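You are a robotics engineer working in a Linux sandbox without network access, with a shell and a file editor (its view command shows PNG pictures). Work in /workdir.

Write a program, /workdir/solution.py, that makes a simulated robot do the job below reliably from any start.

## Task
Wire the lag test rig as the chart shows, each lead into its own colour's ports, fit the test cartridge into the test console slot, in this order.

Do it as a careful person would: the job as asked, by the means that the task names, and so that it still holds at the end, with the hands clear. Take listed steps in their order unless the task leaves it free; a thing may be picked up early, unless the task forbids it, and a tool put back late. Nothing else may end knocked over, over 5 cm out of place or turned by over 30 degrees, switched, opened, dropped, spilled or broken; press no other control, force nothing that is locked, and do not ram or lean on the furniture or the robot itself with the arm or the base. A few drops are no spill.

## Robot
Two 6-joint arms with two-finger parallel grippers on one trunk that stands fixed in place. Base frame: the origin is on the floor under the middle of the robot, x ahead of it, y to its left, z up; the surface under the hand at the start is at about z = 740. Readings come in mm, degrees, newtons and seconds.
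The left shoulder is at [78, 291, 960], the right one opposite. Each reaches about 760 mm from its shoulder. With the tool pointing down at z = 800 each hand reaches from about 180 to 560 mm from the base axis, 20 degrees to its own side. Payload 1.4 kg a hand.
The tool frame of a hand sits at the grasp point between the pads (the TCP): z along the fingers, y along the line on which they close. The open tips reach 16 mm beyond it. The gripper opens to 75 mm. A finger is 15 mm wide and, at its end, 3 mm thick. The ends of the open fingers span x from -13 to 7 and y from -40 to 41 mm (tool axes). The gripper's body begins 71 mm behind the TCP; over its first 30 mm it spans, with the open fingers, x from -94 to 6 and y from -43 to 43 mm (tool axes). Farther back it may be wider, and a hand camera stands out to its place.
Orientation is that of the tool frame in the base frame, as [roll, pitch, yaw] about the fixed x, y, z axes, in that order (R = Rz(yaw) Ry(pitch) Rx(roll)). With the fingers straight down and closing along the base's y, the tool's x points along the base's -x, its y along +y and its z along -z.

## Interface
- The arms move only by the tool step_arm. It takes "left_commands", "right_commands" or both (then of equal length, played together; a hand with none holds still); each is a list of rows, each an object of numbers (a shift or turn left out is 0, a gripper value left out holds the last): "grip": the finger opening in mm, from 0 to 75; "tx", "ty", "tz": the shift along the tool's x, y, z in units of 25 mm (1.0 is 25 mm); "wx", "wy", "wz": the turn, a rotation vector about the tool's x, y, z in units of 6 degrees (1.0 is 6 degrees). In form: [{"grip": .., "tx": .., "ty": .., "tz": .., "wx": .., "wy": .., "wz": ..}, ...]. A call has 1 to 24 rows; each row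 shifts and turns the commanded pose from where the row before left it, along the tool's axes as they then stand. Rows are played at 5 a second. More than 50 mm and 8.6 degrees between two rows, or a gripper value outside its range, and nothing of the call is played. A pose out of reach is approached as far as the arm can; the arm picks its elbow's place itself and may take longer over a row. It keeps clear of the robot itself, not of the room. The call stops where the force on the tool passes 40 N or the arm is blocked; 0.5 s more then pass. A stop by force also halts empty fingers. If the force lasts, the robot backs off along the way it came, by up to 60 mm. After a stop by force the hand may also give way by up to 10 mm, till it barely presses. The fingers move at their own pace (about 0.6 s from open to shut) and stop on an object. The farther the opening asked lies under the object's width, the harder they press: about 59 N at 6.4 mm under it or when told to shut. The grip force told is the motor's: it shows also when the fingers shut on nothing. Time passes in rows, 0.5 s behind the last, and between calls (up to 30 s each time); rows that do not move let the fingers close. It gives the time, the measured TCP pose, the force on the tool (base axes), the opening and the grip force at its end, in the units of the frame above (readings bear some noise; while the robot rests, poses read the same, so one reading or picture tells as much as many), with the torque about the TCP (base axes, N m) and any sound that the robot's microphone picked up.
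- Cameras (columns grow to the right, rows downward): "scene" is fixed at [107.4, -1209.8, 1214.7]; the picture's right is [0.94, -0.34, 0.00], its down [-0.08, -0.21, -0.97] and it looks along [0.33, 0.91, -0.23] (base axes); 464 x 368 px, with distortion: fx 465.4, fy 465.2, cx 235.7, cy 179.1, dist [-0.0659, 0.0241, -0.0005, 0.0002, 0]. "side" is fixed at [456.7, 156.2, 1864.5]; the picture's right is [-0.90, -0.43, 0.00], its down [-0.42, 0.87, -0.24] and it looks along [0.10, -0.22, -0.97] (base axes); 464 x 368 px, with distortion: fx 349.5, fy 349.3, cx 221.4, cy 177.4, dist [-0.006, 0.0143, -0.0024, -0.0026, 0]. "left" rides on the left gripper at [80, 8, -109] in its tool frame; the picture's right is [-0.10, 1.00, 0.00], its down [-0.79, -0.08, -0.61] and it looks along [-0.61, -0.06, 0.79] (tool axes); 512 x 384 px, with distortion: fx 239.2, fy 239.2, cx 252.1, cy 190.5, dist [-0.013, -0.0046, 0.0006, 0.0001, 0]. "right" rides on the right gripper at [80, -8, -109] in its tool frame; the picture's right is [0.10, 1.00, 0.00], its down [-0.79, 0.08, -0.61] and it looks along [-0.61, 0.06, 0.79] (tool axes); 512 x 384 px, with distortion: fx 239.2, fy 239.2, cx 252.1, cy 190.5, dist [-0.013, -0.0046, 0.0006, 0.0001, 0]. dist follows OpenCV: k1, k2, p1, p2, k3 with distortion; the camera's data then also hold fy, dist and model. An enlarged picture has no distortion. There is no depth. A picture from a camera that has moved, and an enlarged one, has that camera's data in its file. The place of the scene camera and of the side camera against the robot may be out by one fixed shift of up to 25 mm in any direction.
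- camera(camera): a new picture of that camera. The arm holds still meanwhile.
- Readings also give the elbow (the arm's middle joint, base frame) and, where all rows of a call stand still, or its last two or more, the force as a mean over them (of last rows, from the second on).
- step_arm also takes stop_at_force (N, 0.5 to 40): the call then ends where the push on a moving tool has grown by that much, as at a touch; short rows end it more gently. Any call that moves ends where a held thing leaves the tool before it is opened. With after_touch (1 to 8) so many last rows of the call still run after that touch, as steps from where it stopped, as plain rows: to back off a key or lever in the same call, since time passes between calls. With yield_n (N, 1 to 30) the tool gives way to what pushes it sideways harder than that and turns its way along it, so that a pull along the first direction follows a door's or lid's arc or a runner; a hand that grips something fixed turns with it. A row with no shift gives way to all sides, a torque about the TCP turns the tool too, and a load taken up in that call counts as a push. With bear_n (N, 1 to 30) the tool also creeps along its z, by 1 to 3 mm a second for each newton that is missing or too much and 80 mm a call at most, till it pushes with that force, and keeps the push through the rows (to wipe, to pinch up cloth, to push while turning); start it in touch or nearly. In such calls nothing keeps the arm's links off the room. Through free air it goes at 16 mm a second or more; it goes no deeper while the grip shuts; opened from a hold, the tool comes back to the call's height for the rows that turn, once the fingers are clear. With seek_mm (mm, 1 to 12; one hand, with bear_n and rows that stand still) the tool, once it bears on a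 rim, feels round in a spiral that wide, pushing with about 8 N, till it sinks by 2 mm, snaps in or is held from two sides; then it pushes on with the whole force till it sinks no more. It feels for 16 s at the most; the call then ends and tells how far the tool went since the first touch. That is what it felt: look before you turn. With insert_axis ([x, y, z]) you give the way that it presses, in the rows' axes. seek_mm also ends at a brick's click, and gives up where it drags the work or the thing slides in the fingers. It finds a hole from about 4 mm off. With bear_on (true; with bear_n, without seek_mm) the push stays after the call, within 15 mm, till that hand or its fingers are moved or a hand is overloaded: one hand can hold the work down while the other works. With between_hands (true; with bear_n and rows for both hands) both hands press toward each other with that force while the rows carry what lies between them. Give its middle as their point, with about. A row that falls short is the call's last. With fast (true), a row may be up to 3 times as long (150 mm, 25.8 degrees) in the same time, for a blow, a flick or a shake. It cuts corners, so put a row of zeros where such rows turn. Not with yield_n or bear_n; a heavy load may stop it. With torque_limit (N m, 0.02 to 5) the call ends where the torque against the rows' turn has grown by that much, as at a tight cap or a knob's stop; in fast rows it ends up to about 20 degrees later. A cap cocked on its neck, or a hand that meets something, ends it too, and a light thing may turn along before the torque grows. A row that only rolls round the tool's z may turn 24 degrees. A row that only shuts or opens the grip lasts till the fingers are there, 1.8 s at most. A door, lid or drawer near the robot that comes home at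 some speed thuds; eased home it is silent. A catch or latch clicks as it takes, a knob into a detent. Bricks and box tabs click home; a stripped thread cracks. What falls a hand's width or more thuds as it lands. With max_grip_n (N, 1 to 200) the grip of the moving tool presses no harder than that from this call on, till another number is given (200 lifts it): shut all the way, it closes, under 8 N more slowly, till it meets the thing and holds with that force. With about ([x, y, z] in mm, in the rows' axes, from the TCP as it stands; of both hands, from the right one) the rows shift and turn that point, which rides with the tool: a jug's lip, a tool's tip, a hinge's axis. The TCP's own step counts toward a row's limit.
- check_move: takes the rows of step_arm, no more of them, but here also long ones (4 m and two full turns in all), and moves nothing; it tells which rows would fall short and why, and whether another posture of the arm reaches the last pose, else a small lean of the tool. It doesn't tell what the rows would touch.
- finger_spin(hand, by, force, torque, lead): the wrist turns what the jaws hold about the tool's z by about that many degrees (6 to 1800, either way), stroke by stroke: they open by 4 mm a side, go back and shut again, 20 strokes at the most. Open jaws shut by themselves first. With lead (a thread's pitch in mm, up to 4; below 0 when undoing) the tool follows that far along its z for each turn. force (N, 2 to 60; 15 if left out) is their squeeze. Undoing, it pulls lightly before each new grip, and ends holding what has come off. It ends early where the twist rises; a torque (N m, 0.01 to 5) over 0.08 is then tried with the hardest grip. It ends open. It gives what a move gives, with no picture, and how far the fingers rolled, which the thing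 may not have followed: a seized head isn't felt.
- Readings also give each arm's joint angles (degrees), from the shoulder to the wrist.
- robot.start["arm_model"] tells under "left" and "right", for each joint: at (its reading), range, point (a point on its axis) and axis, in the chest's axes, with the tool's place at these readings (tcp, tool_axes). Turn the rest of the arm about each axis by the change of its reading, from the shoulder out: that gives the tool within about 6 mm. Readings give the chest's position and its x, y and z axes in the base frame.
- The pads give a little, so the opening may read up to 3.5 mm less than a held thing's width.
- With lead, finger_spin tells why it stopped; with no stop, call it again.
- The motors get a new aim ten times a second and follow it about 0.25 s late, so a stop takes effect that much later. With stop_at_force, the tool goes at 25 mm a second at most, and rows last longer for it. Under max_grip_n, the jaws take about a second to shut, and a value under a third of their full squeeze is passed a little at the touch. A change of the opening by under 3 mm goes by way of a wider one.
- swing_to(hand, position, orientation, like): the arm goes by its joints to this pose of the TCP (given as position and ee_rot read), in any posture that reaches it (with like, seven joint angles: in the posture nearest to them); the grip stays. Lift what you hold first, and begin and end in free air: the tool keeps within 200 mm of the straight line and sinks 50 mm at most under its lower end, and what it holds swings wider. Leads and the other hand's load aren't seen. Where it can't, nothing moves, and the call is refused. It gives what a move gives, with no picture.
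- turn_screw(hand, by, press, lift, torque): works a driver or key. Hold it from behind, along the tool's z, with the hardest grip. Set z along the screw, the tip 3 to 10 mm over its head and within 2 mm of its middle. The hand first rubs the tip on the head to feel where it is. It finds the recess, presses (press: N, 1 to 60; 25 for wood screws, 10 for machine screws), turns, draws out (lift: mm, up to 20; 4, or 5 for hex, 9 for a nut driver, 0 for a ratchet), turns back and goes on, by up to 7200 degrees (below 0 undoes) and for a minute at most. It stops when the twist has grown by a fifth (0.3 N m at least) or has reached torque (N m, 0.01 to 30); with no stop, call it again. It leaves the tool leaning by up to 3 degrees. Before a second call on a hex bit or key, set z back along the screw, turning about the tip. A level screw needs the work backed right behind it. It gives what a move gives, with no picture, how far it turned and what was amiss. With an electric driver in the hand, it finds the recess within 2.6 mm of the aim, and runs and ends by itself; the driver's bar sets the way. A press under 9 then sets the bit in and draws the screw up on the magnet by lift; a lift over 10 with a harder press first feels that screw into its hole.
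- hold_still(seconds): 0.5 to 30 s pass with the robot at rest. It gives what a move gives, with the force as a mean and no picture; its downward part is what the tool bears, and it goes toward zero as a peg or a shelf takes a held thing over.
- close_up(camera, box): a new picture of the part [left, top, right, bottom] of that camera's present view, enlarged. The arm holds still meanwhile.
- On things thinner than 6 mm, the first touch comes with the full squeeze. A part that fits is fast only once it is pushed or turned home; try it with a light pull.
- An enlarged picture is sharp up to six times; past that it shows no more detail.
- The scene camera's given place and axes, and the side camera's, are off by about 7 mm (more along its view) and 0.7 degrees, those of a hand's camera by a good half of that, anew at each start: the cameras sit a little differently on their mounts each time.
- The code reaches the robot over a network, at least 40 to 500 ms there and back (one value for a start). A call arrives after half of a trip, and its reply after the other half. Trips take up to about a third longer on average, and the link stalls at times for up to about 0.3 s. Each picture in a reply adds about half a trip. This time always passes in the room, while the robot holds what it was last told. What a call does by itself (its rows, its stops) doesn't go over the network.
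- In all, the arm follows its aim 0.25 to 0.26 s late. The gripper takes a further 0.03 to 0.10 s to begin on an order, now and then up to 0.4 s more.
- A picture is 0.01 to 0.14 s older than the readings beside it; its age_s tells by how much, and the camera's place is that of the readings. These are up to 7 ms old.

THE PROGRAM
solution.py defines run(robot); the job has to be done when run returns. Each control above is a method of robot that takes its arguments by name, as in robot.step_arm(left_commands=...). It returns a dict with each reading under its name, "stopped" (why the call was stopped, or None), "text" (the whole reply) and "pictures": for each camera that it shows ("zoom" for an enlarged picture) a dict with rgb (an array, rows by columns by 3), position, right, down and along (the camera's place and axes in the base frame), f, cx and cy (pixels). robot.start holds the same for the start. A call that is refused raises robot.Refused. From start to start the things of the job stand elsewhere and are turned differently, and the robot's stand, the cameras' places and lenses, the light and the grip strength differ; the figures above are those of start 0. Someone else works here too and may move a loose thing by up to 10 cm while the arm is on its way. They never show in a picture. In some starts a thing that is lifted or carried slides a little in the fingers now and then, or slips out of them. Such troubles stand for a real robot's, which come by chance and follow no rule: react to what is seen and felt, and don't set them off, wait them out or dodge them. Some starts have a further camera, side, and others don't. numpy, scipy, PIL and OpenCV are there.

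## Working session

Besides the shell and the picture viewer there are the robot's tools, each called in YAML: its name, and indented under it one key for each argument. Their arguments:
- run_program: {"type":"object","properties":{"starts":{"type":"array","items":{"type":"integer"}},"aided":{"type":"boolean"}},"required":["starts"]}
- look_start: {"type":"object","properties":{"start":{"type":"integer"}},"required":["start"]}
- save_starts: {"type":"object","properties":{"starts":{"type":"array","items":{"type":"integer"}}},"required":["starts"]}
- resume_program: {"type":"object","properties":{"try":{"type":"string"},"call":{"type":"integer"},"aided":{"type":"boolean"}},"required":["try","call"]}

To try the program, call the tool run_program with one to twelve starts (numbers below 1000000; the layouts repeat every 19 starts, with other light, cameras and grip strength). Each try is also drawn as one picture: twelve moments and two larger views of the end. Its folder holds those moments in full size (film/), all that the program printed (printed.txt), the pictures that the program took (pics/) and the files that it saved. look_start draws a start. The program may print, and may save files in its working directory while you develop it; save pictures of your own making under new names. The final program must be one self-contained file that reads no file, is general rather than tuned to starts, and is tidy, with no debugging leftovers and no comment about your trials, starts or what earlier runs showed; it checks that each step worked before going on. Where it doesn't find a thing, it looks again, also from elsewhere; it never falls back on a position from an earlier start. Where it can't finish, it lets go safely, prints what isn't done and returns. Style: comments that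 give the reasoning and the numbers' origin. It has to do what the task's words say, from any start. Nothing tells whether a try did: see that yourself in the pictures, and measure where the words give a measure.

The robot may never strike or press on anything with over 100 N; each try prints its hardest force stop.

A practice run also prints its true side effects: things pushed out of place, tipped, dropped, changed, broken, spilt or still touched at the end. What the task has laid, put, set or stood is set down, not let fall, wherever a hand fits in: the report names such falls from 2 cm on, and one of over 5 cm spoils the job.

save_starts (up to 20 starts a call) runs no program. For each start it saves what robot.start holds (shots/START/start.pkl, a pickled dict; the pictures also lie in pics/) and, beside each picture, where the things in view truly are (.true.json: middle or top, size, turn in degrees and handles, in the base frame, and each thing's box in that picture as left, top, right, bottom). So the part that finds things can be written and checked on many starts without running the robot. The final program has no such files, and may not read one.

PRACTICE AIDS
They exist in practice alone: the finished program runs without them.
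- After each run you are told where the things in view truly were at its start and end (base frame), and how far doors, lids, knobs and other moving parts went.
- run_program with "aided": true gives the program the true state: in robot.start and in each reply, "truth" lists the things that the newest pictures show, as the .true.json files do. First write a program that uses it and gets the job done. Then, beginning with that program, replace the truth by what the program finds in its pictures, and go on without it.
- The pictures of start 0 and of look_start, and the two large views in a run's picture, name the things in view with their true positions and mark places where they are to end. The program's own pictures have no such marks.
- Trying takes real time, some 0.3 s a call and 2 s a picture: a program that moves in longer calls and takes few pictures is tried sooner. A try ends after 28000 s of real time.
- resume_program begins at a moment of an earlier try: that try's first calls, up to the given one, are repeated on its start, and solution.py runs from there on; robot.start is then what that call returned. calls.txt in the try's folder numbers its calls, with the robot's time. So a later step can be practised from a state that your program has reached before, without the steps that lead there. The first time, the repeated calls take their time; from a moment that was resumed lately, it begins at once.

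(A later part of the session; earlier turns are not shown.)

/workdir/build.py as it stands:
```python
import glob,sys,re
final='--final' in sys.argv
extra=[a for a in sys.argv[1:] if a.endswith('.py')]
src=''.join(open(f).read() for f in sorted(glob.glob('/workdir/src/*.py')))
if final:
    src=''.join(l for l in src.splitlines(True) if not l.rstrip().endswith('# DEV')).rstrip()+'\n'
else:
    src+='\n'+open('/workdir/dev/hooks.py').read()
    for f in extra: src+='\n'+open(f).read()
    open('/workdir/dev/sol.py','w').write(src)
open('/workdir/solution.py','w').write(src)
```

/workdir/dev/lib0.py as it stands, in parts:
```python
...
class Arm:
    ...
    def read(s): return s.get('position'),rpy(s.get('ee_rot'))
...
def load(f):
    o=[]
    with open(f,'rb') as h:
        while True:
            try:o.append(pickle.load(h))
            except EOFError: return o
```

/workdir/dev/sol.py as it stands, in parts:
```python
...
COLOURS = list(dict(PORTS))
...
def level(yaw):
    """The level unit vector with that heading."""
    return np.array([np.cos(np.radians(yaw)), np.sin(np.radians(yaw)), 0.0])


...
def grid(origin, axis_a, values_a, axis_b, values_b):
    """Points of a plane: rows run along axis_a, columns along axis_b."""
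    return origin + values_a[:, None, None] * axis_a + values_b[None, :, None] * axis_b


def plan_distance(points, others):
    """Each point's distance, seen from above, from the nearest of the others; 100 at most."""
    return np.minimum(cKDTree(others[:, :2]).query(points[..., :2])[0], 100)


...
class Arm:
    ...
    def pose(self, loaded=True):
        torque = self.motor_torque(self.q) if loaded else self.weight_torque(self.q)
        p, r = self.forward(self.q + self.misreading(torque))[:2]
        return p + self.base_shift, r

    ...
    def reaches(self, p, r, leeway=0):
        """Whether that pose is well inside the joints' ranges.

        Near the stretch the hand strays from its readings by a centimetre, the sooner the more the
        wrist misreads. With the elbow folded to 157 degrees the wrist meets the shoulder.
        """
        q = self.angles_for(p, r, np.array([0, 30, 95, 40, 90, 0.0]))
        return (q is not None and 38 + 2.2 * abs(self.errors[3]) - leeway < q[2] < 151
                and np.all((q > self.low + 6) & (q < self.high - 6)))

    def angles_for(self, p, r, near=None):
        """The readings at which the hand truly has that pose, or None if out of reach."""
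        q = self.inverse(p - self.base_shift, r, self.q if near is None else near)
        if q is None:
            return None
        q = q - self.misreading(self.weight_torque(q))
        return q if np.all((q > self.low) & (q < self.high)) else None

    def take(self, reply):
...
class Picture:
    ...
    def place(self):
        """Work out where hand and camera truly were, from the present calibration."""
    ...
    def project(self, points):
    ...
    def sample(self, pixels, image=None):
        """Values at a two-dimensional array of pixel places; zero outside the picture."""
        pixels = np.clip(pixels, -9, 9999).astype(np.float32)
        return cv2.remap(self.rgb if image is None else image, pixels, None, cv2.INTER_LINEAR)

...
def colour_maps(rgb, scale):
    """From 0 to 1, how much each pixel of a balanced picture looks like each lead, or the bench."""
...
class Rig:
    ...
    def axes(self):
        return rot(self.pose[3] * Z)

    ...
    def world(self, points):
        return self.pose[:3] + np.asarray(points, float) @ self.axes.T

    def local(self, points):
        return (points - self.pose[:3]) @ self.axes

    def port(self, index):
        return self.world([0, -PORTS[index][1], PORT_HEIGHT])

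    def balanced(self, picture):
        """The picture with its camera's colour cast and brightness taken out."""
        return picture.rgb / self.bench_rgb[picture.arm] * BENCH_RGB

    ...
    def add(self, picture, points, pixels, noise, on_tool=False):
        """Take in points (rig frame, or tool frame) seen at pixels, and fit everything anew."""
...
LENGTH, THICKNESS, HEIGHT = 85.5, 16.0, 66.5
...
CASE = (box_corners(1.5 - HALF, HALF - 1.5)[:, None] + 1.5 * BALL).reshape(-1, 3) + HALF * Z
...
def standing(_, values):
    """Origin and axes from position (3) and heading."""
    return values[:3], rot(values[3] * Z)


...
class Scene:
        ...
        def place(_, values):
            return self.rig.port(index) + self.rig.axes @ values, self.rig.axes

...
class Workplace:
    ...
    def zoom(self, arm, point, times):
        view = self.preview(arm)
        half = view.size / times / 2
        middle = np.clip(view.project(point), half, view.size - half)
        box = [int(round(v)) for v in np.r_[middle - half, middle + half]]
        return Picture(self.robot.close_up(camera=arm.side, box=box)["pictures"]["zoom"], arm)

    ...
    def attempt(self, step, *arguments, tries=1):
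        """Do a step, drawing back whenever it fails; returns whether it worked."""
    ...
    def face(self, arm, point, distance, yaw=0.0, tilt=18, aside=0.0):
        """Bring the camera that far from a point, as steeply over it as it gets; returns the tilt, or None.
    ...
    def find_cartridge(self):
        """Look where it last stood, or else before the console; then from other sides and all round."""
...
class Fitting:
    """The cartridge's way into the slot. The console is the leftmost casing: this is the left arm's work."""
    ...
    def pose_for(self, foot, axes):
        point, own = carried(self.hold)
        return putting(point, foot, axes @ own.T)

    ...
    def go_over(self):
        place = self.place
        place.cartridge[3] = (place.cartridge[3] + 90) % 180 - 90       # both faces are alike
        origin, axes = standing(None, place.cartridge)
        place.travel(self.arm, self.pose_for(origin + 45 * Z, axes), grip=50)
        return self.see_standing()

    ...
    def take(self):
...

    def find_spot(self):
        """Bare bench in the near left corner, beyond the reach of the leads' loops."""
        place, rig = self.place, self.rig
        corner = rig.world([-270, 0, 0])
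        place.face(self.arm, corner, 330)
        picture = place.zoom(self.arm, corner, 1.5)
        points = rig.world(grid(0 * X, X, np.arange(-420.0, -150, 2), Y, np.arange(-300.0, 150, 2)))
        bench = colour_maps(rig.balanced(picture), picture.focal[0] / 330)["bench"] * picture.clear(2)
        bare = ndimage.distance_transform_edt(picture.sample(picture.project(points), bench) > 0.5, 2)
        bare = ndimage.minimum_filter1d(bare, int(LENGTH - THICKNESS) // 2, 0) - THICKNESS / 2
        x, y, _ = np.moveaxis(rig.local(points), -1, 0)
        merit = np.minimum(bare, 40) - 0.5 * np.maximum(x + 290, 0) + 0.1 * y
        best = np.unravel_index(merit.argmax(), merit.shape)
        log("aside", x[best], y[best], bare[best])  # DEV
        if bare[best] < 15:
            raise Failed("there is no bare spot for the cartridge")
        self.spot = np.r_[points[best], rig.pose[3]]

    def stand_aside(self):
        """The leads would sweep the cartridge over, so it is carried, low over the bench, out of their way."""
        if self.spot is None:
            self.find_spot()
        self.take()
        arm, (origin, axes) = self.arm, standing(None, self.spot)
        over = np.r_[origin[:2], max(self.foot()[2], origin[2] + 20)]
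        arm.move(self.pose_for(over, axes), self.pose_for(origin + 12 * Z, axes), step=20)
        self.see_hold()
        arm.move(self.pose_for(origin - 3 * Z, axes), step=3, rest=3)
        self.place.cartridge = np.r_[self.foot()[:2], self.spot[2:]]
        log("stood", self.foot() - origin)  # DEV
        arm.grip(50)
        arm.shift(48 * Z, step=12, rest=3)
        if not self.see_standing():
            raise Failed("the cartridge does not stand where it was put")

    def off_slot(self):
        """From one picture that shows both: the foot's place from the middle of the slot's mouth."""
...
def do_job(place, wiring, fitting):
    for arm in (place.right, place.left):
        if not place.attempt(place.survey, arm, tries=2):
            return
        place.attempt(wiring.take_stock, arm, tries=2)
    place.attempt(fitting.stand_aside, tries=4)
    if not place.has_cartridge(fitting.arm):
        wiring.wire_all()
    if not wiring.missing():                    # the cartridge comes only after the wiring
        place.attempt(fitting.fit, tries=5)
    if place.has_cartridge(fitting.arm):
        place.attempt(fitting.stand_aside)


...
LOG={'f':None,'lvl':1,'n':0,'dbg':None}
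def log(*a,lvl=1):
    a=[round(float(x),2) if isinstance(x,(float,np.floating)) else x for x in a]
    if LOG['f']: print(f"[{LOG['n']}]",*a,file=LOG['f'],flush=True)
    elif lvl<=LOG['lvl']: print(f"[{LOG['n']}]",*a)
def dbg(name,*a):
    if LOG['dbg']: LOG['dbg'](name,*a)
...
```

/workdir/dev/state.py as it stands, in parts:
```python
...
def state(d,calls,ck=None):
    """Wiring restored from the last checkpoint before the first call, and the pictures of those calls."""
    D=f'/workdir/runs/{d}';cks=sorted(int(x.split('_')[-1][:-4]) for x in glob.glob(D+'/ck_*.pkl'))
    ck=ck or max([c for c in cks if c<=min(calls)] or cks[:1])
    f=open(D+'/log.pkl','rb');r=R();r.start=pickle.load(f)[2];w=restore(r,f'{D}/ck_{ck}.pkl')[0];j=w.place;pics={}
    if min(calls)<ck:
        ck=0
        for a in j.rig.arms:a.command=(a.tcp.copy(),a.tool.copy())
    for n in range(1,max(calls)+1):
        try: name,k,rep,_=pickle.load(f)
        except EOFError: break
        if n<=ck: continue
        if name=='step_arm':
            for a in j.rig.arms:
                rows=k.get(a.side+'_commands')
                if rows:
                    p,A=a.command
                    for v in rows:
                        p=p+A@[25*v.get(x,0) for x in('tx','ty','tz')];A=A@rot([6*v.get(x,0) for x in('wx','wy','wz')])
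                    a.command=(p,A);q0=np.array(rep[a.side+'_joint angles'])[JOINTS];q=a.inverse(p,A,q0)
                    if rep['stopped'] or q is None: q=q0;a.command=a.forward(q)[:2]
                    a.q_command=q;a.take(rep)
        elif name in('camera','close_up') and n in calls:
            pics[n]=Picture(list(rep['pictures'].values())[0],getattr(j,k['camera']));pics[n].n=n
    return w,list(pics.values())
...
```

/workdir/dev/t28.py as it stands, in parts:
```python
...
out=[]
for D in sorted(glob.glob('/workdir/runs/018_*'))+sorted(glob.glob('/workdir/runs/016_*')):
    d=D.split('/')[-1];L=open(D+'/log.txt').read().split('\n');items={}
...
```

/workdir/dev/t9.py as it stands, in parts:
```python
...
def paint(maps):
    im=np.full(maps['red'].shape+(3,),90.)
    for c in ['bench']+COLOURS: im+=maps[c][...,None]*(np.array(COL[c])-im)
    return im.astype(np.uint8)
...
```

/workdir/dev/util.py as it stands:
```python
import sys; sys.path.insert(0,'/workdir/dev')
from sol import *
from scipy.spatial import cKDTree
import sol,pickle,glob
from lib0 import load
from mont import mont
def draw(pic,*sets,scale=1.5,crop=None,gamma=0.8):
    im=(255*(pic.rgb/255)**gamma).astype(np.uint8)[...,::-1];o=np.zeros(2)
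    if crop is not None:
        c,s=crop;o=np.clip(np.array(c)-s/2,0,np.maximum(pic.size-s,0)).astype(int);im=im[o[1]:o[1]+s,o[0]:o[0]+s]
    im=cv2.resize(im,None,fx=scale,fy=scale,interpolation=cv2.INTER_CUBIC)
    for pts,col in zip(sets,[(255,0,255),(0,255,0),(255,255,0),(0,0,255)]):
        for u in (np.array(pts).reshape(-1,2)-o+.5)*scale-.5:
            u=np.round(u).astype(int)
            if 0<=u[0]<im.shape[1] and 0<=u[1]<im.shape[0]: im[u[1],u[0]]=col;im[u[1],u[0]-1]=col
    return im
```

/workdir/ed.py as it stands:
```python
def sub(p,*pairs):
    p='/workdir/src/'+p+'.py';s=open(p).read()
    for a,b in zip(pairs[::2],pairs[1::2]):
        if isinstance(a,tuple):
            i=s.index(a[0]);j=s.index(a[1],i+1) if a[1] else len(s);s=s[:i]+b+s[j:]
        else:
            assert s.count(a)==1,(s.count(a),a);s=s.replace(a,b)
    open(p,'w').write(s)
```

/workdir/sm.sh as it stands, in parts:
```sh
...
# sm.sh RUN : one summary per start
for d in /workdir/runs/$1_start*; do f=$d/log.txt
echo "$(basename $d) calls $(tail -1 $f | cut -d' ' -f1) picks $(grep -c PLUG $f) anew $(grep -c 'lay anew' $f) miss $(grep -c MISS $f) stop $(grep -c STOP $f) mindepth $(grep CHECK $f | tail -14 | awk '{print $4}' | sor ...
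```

View /workdir/tmp/a.png

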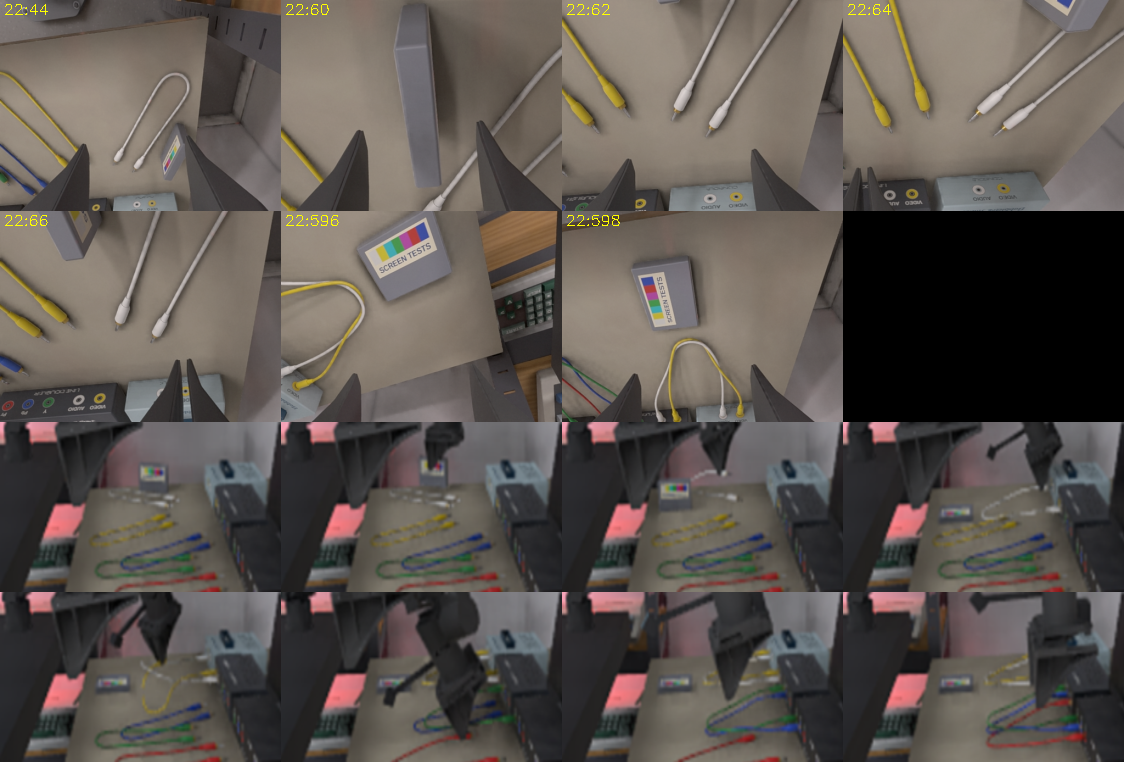

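```bash
cd /workdir/dev && cat > t31.py <<'E'
from state import *
ims=[]
for D in sorted(glob.glob('/workdir/runs/020_*'))+sorted(glob.glob('/workdir/runs/018_*'))[:8]:
    d=D.split('/')[-1]
    f=open(D+'/log.pkl','rb');ns=[]
    for n in range(45):
        e=pickle.load(f)
        if e[0]=='camera' and e[1]['camera']=='left': ns.append(n)
    w,pics=state(d,ns[-3:-2]);rig=w.rig;p=pics[0]
    pts=rig.world(grid(0*X,X,np.arange(200,-200,-2.),Y,np.arange(170,-50,-2.)))
    im=(255*(p.sample(p.project(pts))/255)**.7).astype(np.uint8)[...,::-1].copy()
    im[100,::4]=255;im[::4,85]=255;im[::4,35]=(0,0,255);im[::4,62]=(0,255,0);cv2.putText(im,d[9:],(2,190),0,.5,(0,255,255));ims.append(im)
    F=Fitting(w.place);a=F.arm
    ok=[x for x in range(-60,80,5) if a.reaches(*F.pose_for(rig.world([x,75,45]),np.eye(3)))]
    print(d[9:],rig.pose[:2].round(),max(ok),round(a.errors[3],1),end=' | ')
cv2.imwrite('/workdir/tmp/a.png',np.vstack([np.hstack(ims[:10]),np.hstack(ims[10:20])]))
E
python3 t31.py
```

```text
22 [553. 338.] -35 -0.2 | 23 [559. 329.] -35 3.4 | 27 [558. 337.] -55 -2.2 | 28 [556. 337.] -25 5.6 | 29 [556. 286.] -30 1.8 | 30 [557. 388.] -50 0.6 | 33 [562. 336.] -50 -1.6 | 35 [505. 390.] 0 0.0 | 37 [557. 338.] -45 -0.4 | 38 [557. 291.] -40 -1.6 | 39 [556. 343.] -50 -1.6 | 44 [555. 339.] -40 -0.7 | 2 [558. 338.] -60 -3.7 | 20 [556. 343.] -50 -1.9 | 24 [505. 383.] 0 2.5 | 25 [554. 340.] -40 -0.7 | 26 [553. 389.] -50 -0.4 | 31 [505. 390.] 5 3.4 | 32 [556. 386.] -50 1.0 | 36 [508. 332.] 15 2.8 | 
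```

View /workdir/tmp/a.png

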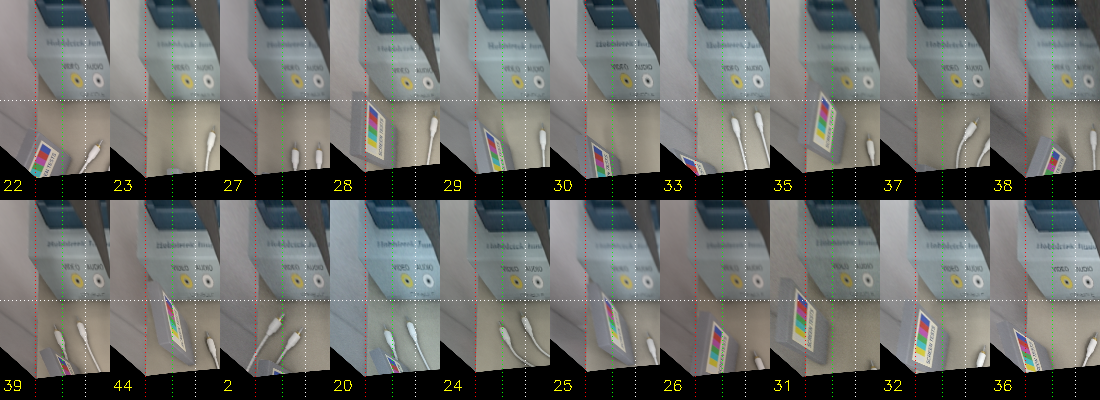

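```bash
cd /workdir/dev && cat > t32.py <<'E'
from state import *
import re
ims=[];seen=set()
for D in sorted(glob.glob('/workdir/runs/020_*'))+sorted(glob.glob('/workdir/runs/018_*')):
    d=D.split('/')[-1]
    if int(d[9:])%19 in seen: continue
    seen.add(int(d[9:])%19)
    m=re.search(r'\[(\d+)\] aside (\S+) (\S+)',open(D+'/log.txt').read())
    w,pics=state(d,[int(m[1])]);rig=w.rig;p=pics[0]
    pts=rig.world(grid(0*X,X,np.arange(20,-400,-2.),Y,np.arange(130,-230,-2.)))
    im=(255*(p.sample(p.project(pts))/255)**.7).astype(np.uint8)[...,::-1].copy()
    def box(x,y,c): cv2.rectangle(im,(int((130-y-8)/2),int((20-x-43)/2)),(int((130-y+8)/2),int((20-x+43)/2)),c)
    box(float(m[2]),float(m[3]),(0,0,255))
    if len(sys.argv)>1:
        F=Fitting(w.place);w.place.face=lambda *a,**k:0;w.place.zoom=lambda *a:p;F.find_spot(w);box(*rig.local(F.spot[:3])[:2],(0,255,0))
    im[10,::4]=255;im[::4,65]=255;im[185,::4]=255;cv2.putText(im,d[9:]+'/%d'%(int(d[9:])%19),(2,205),0,.5,(0,255,255));ims.append(im)
ims+=[ims[0]*0]*(18-len(ims))
cv2.imwrite('/workdir/tmp/a.png',np.vstack([np.hstack(ims[k:k+6]) for k in (0,6,12)]))
E
python3 t32.py
```

```text
(no output)
```

View /workdir/tmp/a.png

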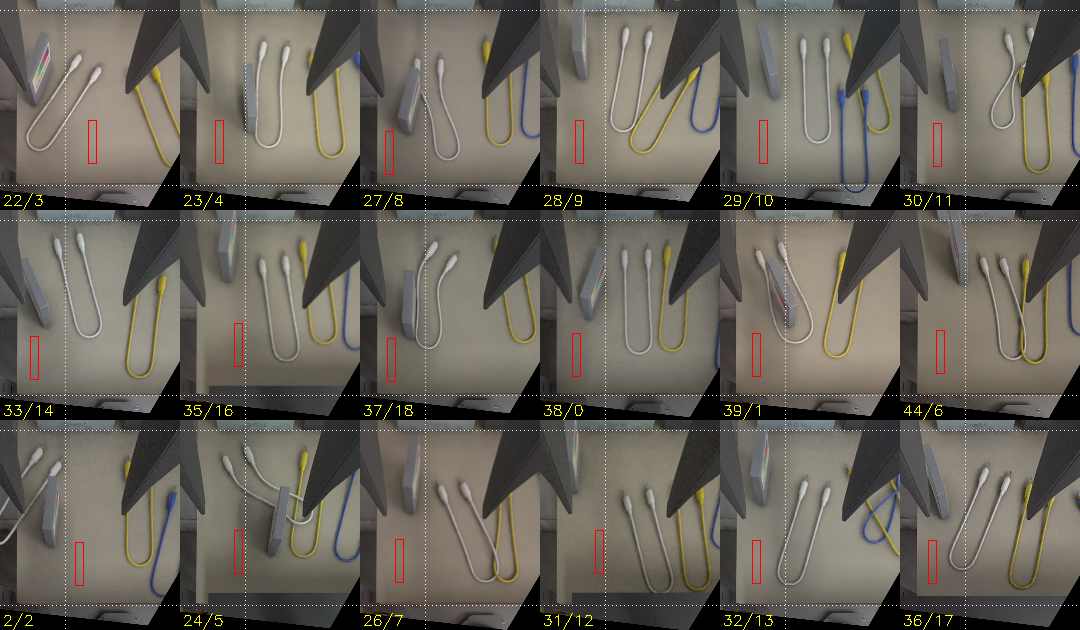

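```bash
cd /workdir && python3 - <<'E'
from ed import sub
sub('r_fit',('    def find_spot(','        arm, (origin, axes) = self.arm, standing(None, self.spot)'),
'''    def find_spot(self):
        """Where the leads won't sweep the cartridge over as they are drawn to their ports: on bare
        bench in the near left corner, or where it stands if that is as good."""
        place, rig = self.place, self.rig
        corner = rig.world([-250, 0, 0])
        place.face(self.arm, corner, 330)
        picture = place.zoom(self.arm, corner, 1.5)
        points = rig.world(grid(0 * X, X, np.arange(-420.0, 0, 2), Y, np.arange(-300.0, 150, 2)))
        maps, (origin, axes) = colour_maps(rig.balanced(picture), picture.focal[0] / 330), standing(None, place.cartridge)
        bench, leads = (picture.sample(picture.project(points), image * picture.clear(2, [origin + CASE @ axes.T])) > 0.5
                        for image in (maps["bench"], np.max([maps[colour] for colour in COLOURS], 0)))
        leads = np.vstack([points[leads & ndimage.binary_closing(bench, iterations=6)],
                           rig.world([[0, 0, 0], [-100, 0, 0], [-185, -60, 0]])])    # and the first wired loop
        swept = np.linspace(leads, rig.world([-150, -110, 0]), 25).reshape(-1, 3)
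        bare, clear = (ndimage.minimum_filter1d(distance, int(LENGTH - THICKNESS) // 2, 0)
                       for distance in (ndimage.distance_transform_edt(bench, 2), plan_distance(points, swept)))
        merit = np.minimum(clear, 70) + np.minimum(bare, 40) - 99 * (bare < 22) - rig.local(points)[..., 0] / 50
        best = np.unravel_index(merit.argmax(), merit.shape)
        here = plan_distance(origin + np.linspace(-35, 35, 15)[:, None] * axes[:, 0], swept).min()
        log("aside", *rig.local(points[best])[:2], bare[best], clear[best], here)  # DEV
        stays = bare[best] < 22 or here > min(clear[best], 70) - 5
        return None if stays else np.r_[points[best], rig.pose[3]]

    def stand_aside(self):
        """Carry the cartridge out of the leads' way, if need be."""
        if self.spot is None:
            self.place.find_cartridge()
            self.spot = self.find_spot()
        if self.spot is None:
            self.spot = self.place.cartridge
        else:
            self.take()
            self.set_down()

    def set_down(self):
''')
sub('z_run','''        place.attempt(fitting.stand_aside)
''','''        place.attempt(fitting.set_down)
''')
E
python3 build.py; cd dev; python3 - <<'E'
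s=open('t32.py').read()
s=s.replace("F.find_spot(w);box(*rig.local(F.spot[:3])[:2],(0,255,0))","""c=re.search(r'cartridge \\[(.*)\\] (\\S+) (0.[5-9])',open(D+'/log.txt').read());w.place.cartridge=np.r_[rig.world(np.array(c[1].split(),float)),float(c[2])];print(d[9:],end=' ');s=F.find_spot()
        if s is not None: box(*rig.local(s[:3])[:2],(0,255,0))""")
open('t32.py','w').write(s)
E
python3 t32.py 1
```

```text
22 [0] aside -2.0 -104.0 32.25 62.63 0.7
23 [0] aside -2.0 -116.0 24.33 46.86 1.55
27 [0] aside -2.0 68.0 22.8 68.03 2.07
28 [0] aside -284.0 -154.0 26.08 27.2 35.01
29 [0] aside -126.0 -268.0 22.0 67.05 1.79
30 [0] aside -276.0 -24.0 35.78 14.81 0.35
33 [0] aside -290.0 -28.0 26.83 25.27 0.05
35 [0] aside -218.0 26.0 50.0 3.88 33.7
37 [0] aside -2.0 -94.0 40.45 49.52 0.17
38 [0] aside -290.0 -18.0 26.0 19.8 0.38
39 [0] aside -242.0 -190.0 40.0 50.99 0.81
44 [0] aside -2.0 -100.0 34.0 44.72 12.0
2 [0] aside -2.0 -88.0 40.2 49.8 0.06
24 [0] aside -2.0 -74.0 38.63 38.5 0.23
26 [0] aside -2.0 -94.0 38.83 54.52 12.03
31 [0] aside -2.0 -106.0 38.63 64.2 2.9
32 [0] aside -2.0 -110.0 24.0 67.42 26.67
36 [0] aside -2.0 -110.0 34.18 63.91 0.66
```

View /workdir/tmp/a.png

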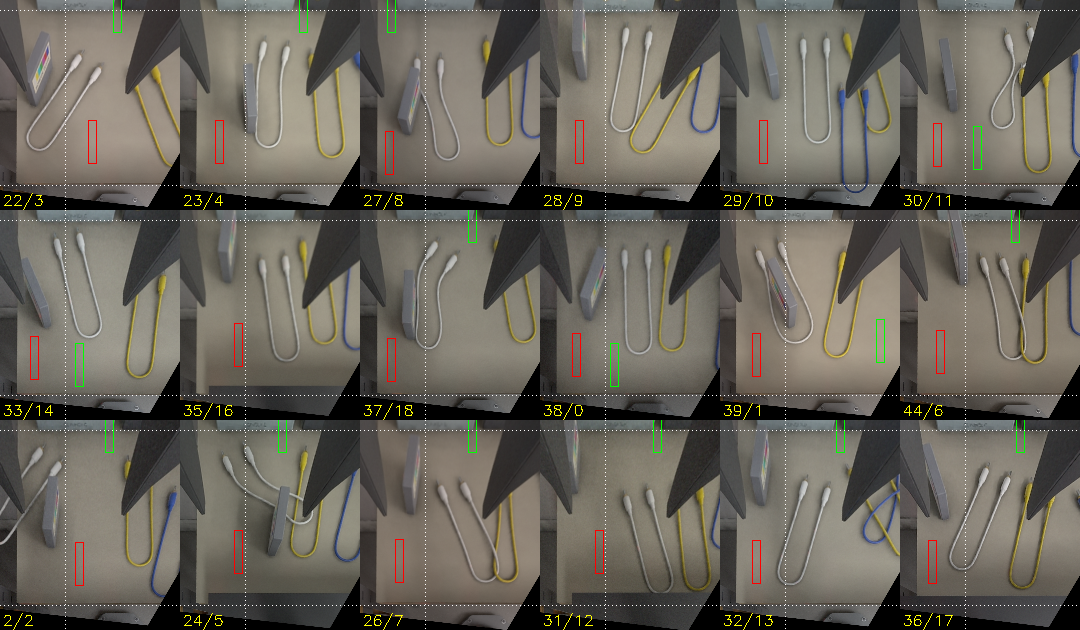

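```bash
cd /workdir && python3 - <<'E'
from ed import sub
sub('r_fit',
'np.max([maps[colour] for colour in COLOURS], 0)))','np.maximum(maps["white"], maps["yellow"])))',
'''        leads = np.vstack([points[leads & ndimage.binary_closing(bench, iterations=6)],
                           rig.world([[0, 0, 0], [-100, 0, 0], [-185, -60, 0]])])    # and the first wired loop
''','''        # Pale things beside the bench don't count; the first loop, as it will hang when wired, does.
        leads &= ndimage.minimum_filter(ndimage.maximum_filter(bench, 11), 17)
        leads = np.vstack([points[leads], rig.world([[0, 0, 0], [-100, 0, 0], [-185, -60, 0]])])
''',
'''        merit = np.minimum(clear, 70) + np.minimum(bare, 40) - 99 * (bare < 22) - rig.local(points)[..., 0] / 50
''','''        x, y, _ = np.moveaxis(rig.local(points), -1, 0)
        bare *= (x < -230) & (y > -70)
        merit = np.minimum(clear, 70) + np.minimum(bare, 40) - 99 * (bare < 22) - x / 50
''')
E
python3 build.py; cd dev; python3 t32.py 1
```

```text
22 [0] aside -276.0 -30.0 35.78 19.72 0.85
23 [0] aside -274.0 42.0 38.0 62.25 0.41
27 [0] aside -286.0 74.0 24.17 71.16 2.07
28 [0] aside -288.0 8.0 26.0 32.47 37.48
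29 [0] aside -282.0 -8.0 30.59 31.62 1.19
30 [0] aside -272.0 58.0 39.45 100.0 45.4
33 [0] aside -284.0 -8.0 32.25 33.94 0.82
35 [0] aside -270.0 -22.0 28.0 28.18 33.7
37 [0] aside -290.0 76.0 22.0 64.78 0.17
38 [0] aside -276.0 28.0 36.0 67.43 0.39
39 [0] aside -288.0 76.0 24.0 69.77 0.41
44 [0] aside -272.0 12.0 40.0 65.57 12.0
2 [0] aside -290.0 6.0 22.0 60.53 0.37
24 [0] aside -270.0 -16.0 22.0 28.21 1.35
26 [0] aside -270.0 -6.0 40.0 67.23 13.58
31 [0] aside -268.0 -40.0 24.0 24.71 51.08
32 [0] aside -288.0 78.0 22.0 64.0 28.92
36 [0] aside -276.0 -62.0 22.0 22.03 0.33
```

View /workdir/tmp/a.png

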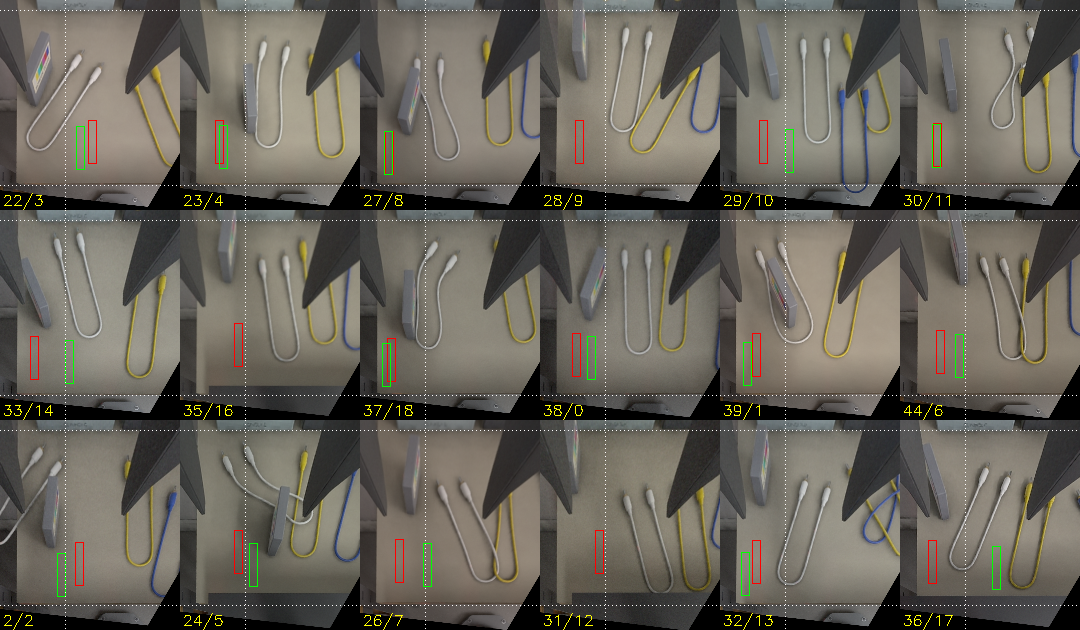

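```bash
cd /workdir && python3 - <<'E'
from ed import sub
sub('r_fit','''        leads = np.vstack([points[leads], rig''','''        dbg("spot", bench, leads)  # DEV
        leads = np.vstack([points[leads], rig''')
E
python3 build.py; cd dev; python3 - <<'E'
s=open('t32.py').read()
s=s.replace("    if len(sys.argv)>1:\n","""    def paint(_,b,l): im[10:][~b[::-1,::-1][:200,10:190]]//=3;im[10:][l[::-1,::-1][:200,10:190]]=(255,0,255)
    LOG['dbg']=paint
    if len(sys.argv)>1:\n""")
open('t32.py','w').write(s)
E
python3 t32.py 1 >/dev/null
```

```text
(no output)
```

View /workdir/tmp/a.png

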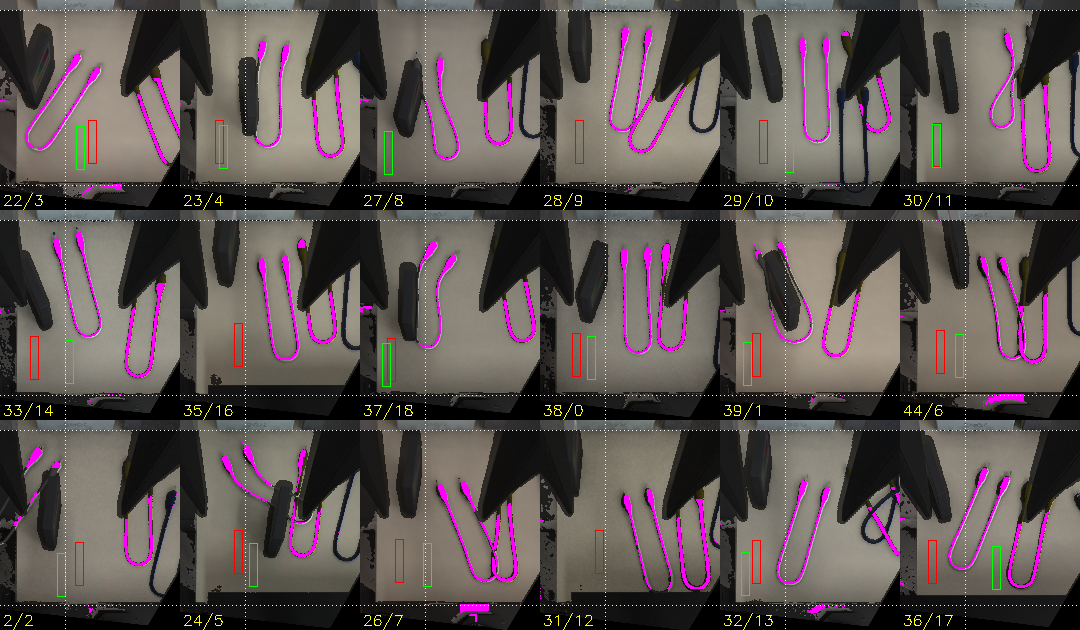

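```bash
cd /workdir && python3 - <<'E'
from ed import sub
sub('r_fit','''        leads &= ndimage.minimum_filter(ndimage.maximum_filter(bench, 11), 17)
''','''        bare = ndimage.distance_transform_edt(bench, 2)
        leads &= np.outer((bare > 12).sum(1) > 12, (bare > 12).sum(0) > 12)
''','for distance in (ndimage.distance_transform_edt(bench, 2), plan','for distance in (bare, plan')
E
python3 build.py; cd dev; python3 t32.py 1 | tr '\n' ';'
```

```text
22 [0] aside -272.0 -70.0 40.0 42.6 0.39;23 [0] aside -270.0 52.0 41.23 0.67 0.26;27 [0] aside -242.0 148.0 24.0 20.4 0.49;28 [0] aside -272.0 58.0 40.0 70.88 42.63;29 [0] aside -288.0 -18.0 24.0 24.74 1.19;30 [0] aside -282.0 -34.0 30.0 31.11 0.21;33 [0] aside -280.0 64.0 32.0 92.48 56.78;35 [0] aside -270.0 -22.0 28.0 30.15 7.63;37 [0] aside -270.0 -70.0 39.85 27.98 0.17;38 [0] aside -272.0 60.0 39.4 100.0 29.68;39 [0] aside -292.0 -52.0 23.32 23.32 0.3;44 [0] aside -272.0 -20.0 40.0 3.16 12.0;2 [0] aside -272.0 -70.0 40.0 48.6 1.02;24 [0] aside -270.0 -16.0 22.0 20.41 0.05;26 [0] aside -276.0 -42.0 34.06 33.39 0.2;31 [0] aside -264.0 -34.0 28.0 28.64 0.51;32 [0] aside -266.0 56.0 40.0 0.49 0.23;36 [0] aside -276.0 -62.0 22.0 22.03 0.33;
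```

```bash
cd /workdir && python3 - <<'E'
from ed import sub
sub('r_fit',('        # Pale things beside','        leads = np.vstack'),'''        # The first wired loop counts too, and nothing outside this part of the bench.
        bare = ndimage.distance_transform_edt(np.pad(bench[1:-1, 1:-1], 1), 2)
''','np.arange(-420.0, 0, 2), Y, np.arange(-300.0, 150, 2)','np.arange(-340.0, -10, 2), Y, np.arange(-200.0, 92, 2)',
'- 99 * (bare < 22) - x / 50','- 99 * (bare < 16) - x / 50','bare[best] < 22','bare[best] < 16','np.minimum(bare, 40)','np.minimum(bare, 32)')
E
python3 build.py; cd dev; python3 t32.py 1 | tr '\n' ';'
```

```text
22 [0] aside -274.0 -70.0 32.0 44.13 22.72;23 [0] aside -274.0 48.0 32.0 70.0 16.67;27 [0] aside -286.0 70.0 20.0 86.09 17.3;28 [0] aside -274.0 58.0 32.0 71.39 42.63;29 [0] aside -274.0 32.0 32.0 71.81 34.98;30 [0] aside -274.0 14.0 32.0 70.34 45.4;33 [0] aside -278.0 60.0 28.0 88.02 56.78;35 [0] aside -266.0 20.0 32.0 71.81 33.7;37 [0] aside -290.0 74.0 16.0 60.17 15.11;38 [0] aside -274.0 30.0 32.0 70.46 29.68;39 [0] aside -290.0 74.0 16.0 68.88 0.41;44 [0] aside -274.0 4.0 32.0 72.0 12.0;2 [0] aside -274.0 -18.0 32.0 70.8 0.62;24 [0] aside -260.0 -4.0 32.0 70.6 1.35;26 [0] aside -274.0 -4.0 32.0 70.68 22.31;31 [0] aside -260.0 10.0 32.0 71.81 62.23;32 [0] aside -290.0 74.0 16.0 60.0 43.64;36 [0] aside -282.0 74.0 16.0 42.0 39.0;
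```

View /workdir/tmp/a.png

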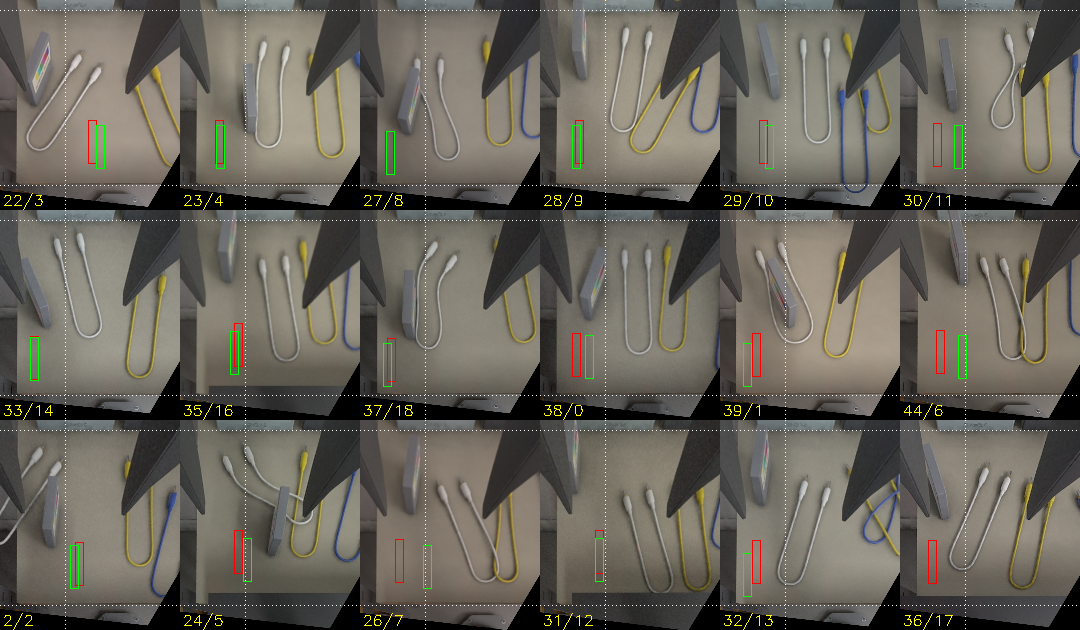

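```bash
cd /workdir && python3 - <<'E'
from ed import sub
sub('r_fit',('        # The first wired loop counts','    def stand_aside'),'''        # A stiff lead swings sideways, and a little back, as its plug is turned to the port.
        leads = np.vstack([points[leads], rig.world([[-100, 0, 0], [-50, 0, 0]])])
        swept = np.linspace(leads, leads - np.outer(rig.local(leads)[:, 1] + 110, [0.15, 1, 0]), 25).reshape(-1, 3)
        distances = ndimage.distance_transform_edt(np.pad(bench[1:-1, 1:-1], 1), 2), plan_distance(points, swept)
        x, y, _ = np.moveaxis(rig.local(points), -1, 0)
        options = [(plan_distance(origin + np.arange(-35, 36)[:, None] * axes[:, 0], swept).min(), None)]
        # Crosswise the hand is 50 mm wider, toward the shelves past the bench's end.
        for crosswise in (0, 1):
            bare, clear = (ndimage.minimum_filter1d(distance, int(LENGTH - THICKNESS) // 2, crosswise) for distance in distances)
            merit = np.minimum(clear, 70 - 10 * crosswise) + np.minimum(bare - 30, 0) - (x + 280) / 50
            merit[(bare < 16) | (x > -230) | (y < -70) | (y > 75 - 50 * crosswise)] = -99
            best = np.unravel_index(merit.argmax(), merit.shape)
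            options.append((merit[best], np.r_[points[best], rig.pose[3] - 90 * crosswise]))
        log("aside", *(rig.local(max(options[1:], key=lambda o: o[0])[1][:3])[:2]), np.array([o[0] for o in options]))  # DEV
        return max(options, key=lambda option: option[0])[1]

''','np.arange(-340.0, -10, 2)','np.arange(-344.0, -10, 2)',
'(place.cartridge[3] + 90) % 180 - 90       #','(place.cartridge[3] + 120) % 180 - 120     #')
E
python3 build.py; cd dev; python3 - <<'E'
s=open('t32.py').read()
s=s.replace("def box(x,y,c): cv2.rectangle(im,(int((130-y-8)/2),int((20-x-43)/2)),(int((130-y+8)/2),int((20-x+43)/2)),c)","def box(x,y,c,a=8,b=43): cv2.rectangle(im,(int((130-y-a)/2),int((20-x-b)/2)),(int((130-y+a)/2),int((20-x+b)/2)),c)")
s=s.replace("(0,255,0))","(0,255,0),*((43,8) if s[3]<-45 else ()));print(F.arm.angles_for(*F.pose_for(*standing(None,s)),np.array([0,30,95,40,90,0.])).round())")
open('t32.py','w').write(s)
E
python3 t32.py 1 | tr '\n' ';' | sed -E 's/ +/ /g;s/\[0\] aside//g'
```

```text
22  -328.0 24.0 [22.72 0.64 24.94];[ -9. -2. 156. 26. 90. -99.];23  -280.0 48.0 [16.67 70. 49.05];[-20. 13. 137. 26. 91. -16.];27  -290.0 68.0 [17.3 60.2 28.45];[-22. 17. 132. 33. 91. -23.];28  -280.0 56.0 [42.57 70. 58.68];[-21. 11. 139. 23. 92. -23.];29  -280.0 30.0 [34.98 70. 60.68];[ -3. 12. 138. 28. 91. -5.];30  -280.0 12.0 [45.4 70. 60.68];[-22. 17. 133. 30. 90. -21.];33  -280.0 60.0 [56.78 70. 60.68];[-19. 18. 131. 32. 92. -20.];35  -268.0 18.0 [26.87 69.76 50.6 ];[-26. 11. 140. 28. 90. -25.];37  -318.0 24.0 [15.11 47.63 56.29];[-10. -0. 152. 29. 88. -96.];38  -280.0 30.0 [29.69 70. 60.68];[ -5. 15. 135. 31. 88. -7.];39  -314.0 -10.0 [ 0.21 56.28 60.68];[ 2. 2. 152. 28. 89. -85.];44  -280.0 2.0 [12. 70. 60.68];[ -9. 15. 137. 28. 90. -10.];2  -288.0 68.0 [ 1.53 62.16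 60.68];[-22. 19. 131. 34. 91. -24.];24  -262.0 -8.0 [23.84 69.64 60.32];[-21. 8. 144. 25. 90. -20.];26  -280.0 -6.0 [22.27 70. 60.68];[-18. 16. 135. 29. 90. -20.];31  -262.0 8.0 [59.21 69.64 60.04];[-25. 9. 143. 24. 89. -26.];32  -294.0 74.0 [43.61 46.28 2.72];[-35. 19. 129. 30. 90. -32.];36  -282.0 74.0 [39. 28.04 20.89];
```

View /workdir/tmp/a.png

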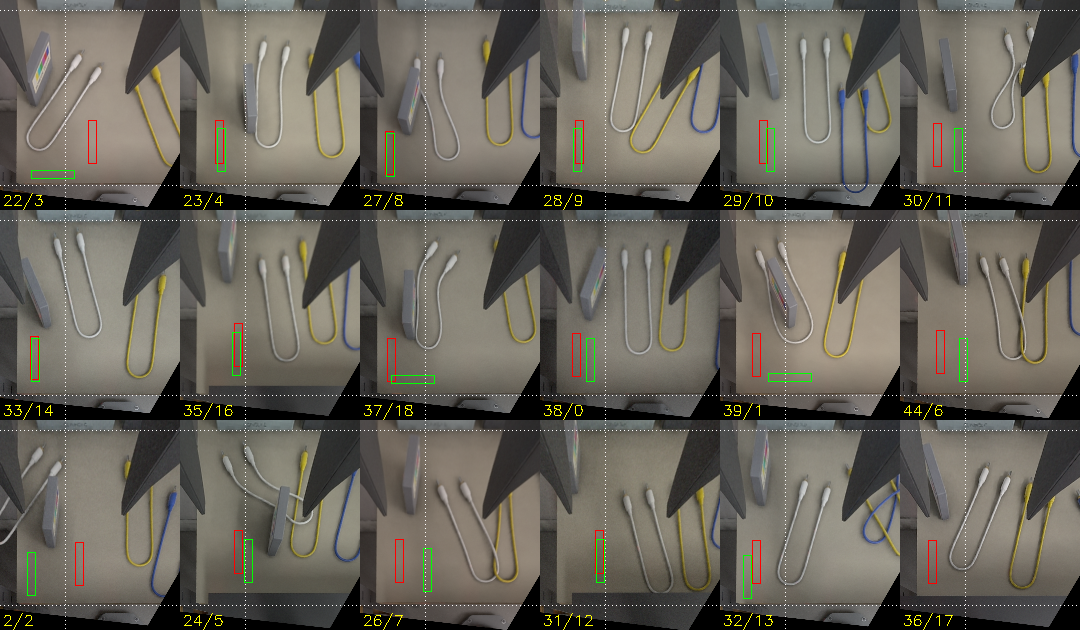

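```bash
cd /workdir && python3 - <<'E'
from ed import sub
sub('r_fit',('    def find_spot(','    def set_down'),'''    def find_spot(self, plugs):
        """Where the leads of these plugs won't sweep the cartridge over as they are wired: on bare
        bench in the near left corner, or None if it is best off where it stands."""
        place, rig = self.place, self.rig
        # A loose lead reaches 200 mm behind its plugs. It swings sideways, and a little back, as they are turned.
        leads = np.array([plug[:3] - back * level(plug[3]) for plug in plugs for back in range(-30, 201, 10)]
                         + list(rig.world([[-100, 0, 0], [-50, 0, 0]])))
        swept = np.linspace(leads, leads - np.outer(rig.local(leads)[:, 1] + 110, [0.15, 1, 0]), 25).reshape(-1, 3)
        corner = rig.world([-270, 0, 0])
        place.face(self.arm, corner, 330)
        picture = place.zoom(self.arm, corner, 1.5)
        points = rig.world(grid(0 * X, X, np.arange(-344.0, -150, 2), Y, np.arange(-150.0, 92, 2)))
        bench = colour_maps(rig.balanced(picture), picture.focal[0] / 330)["bench"] * picture.clear(2)
        bench = np.pad(picture.sample(picture.project(points[1:-1, 1:-1]), bench) > 0.5, 1)
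        x, y, _ = np.moveaxis(rig.local(points), -1, 0)
        here = place.cartridge[:3] + np.arange(-35, 36)[:, None] * level(place.cartridge[3])
        options = [(plan_distance(here, swept).min(), None)]
        for crosswise in (0, 1):
            bare, clear = (ndimage.minimum_filter1d(distance, int(LENGTH - THICKNESS) // 2, crosswise)
                           for distance in (ndimage.distance_transform_edt(bench, 2), plan_distance(points, swept)))
            merit = np.minimum(clear, 70 - 20 * crosswise) + 1.2 * np.minimum(bare - 28, 0) - (x + 280) / 50
            # Crosswise the hand is 50 mm wider, toward the shelves past the bench's end.
            merit[(bare < 16) | (x > -230) | (y < -70) | (y > 75 - 50 * crosswise)] = -99
            best = np.unravel_index(merit.argmax(), merit.shape)
            spot = np.r_[points[best], rig.pose[3] - 90 * crosswise]
            if self.arm.reaches(*self.pose_for(*standing(None, spot))):
                options.append((merit[best], spot))
            log("aside", x[best], y[best], np.array([o[0] for o in options]))  # DEV
        return max(options, key=lambda option: option[0])[1]

    def stand_aside(self, plugs):
        """Carry the cartridge out of the leads' way, if need be."""
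        if self.spot is None:
            self.place.find_cartridge()
            self.spot = self.find_spot(plugs)
        if self.spot is None:
            self.spot = self.place.cartridge
        else:
            self.take()
            self.set_down()

''')
sub('z_run','fitting.stand_aside, tries=4','fitting.stand_aside, sum(wiring.loose.values(), []), tries=4')
sub('b_arm','q[2] < 151','q[2] < 153')
E
python3 build.py; cd dev; sed -i 's/F.find_spot()/F.find_spot(sum(w.loose.values(),[]))/' t32.py
python3 t32.py 1 | tr '\n' ';' | sed -E 's/ +/ /g;s/\[0\] aside//g'
```

```text
22  -282.0 -60.0 [27.06 0.89]; -316.0 24.0 [27.06 0.89];23  -230.0 64.0 [ 0.52 52.3 ]; -316.0 24.0 [ 0.52 52.3 ];[-19. 22. 124. 30. 91. -16.];27  -286.0 66.0 [ 1.36 38.83]; -316.0 24.0 [ 1.36 38.83 2.95];[-21. 18. 131. 34. 91. -23.];28  -282.0 62.0 [42.57 68.47]; -316.0 24.0 [42.57 68.47];[-23. 11. 139. 23. 92. -25.];29  -282.0 30.0 [34.98 70.04]; -316.0 24.0 [34.98 70.04];[ -3. 12. 138. 28. 91. -5.];30  -282.0 -38.0 [45.4 70.04]; -316.0 -26.0 [45.4 70.04];[-12. 14. 137. 29. 90. -11.];33  -282.0 42.0 [58.09 70.04]; -316.0 -24.0 [58.09 70.04 50.72];[-16. 17. 133. 32. 92. -17.];35  -270.0 18.0 [26.87 69.8 ]; -282.0 24.0 [26.87 69.8 ];[-26. 11. 141. 28. 90. -26.];37  -282.0 60.0 [0.52 3.02]; -316.0 24.0 [ 0.52 3.02 49.51];[-10. 0. 152. 29. 88. -96.];38  -282.0 28.0 [29.69 70.04]; -316.0 24.0 [29.69 70.04 48.83];[ -4. 15. 136. 31. 88. -7.];39  -282.0 60.0 [ 0.42 70.04]; -316.0 24.0 [ 0.42 70.04 47.9 ];[-21. 18. 131. 32. 89. -19.];44  -282.0 -8.0 [12. 70.04]; -316.0 -18.0 [12. 70.04];[ -7. 14. 137. 28. 90. -8.];2  -282.0 62.0 [0.23 4.08]; -316.0 24.0 [ 0.23 4.08 50.12];[ -6. 4. 151. 29. 91. -99.];24  -252.0 62.0 [ 0.42 69.44]; -284.0 24.0 [ 0.42 69.44];[-34. 16. 134. 27. 90. -34.];26  -282.0 8.0 [22.27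 70.04]; -316.0 -20.0 [22.27 70.04];[-21. 16. 134. 29. 90. -23.];31  -264.0 12.0 [59.21 69.68]; -284.0 8.0 [59.21 69.68];[-26. 9. 143. 24. 89. -28.];32  -238.0 62.0 [43.61 45.61]; -322.0 -70.0 [43.61 45.61];[-27. 26. 118. 34. 90. -25.];36  -230.0 72.0 [39.97 18.83]; -306.0 24.0 [39.97 18.83];
```

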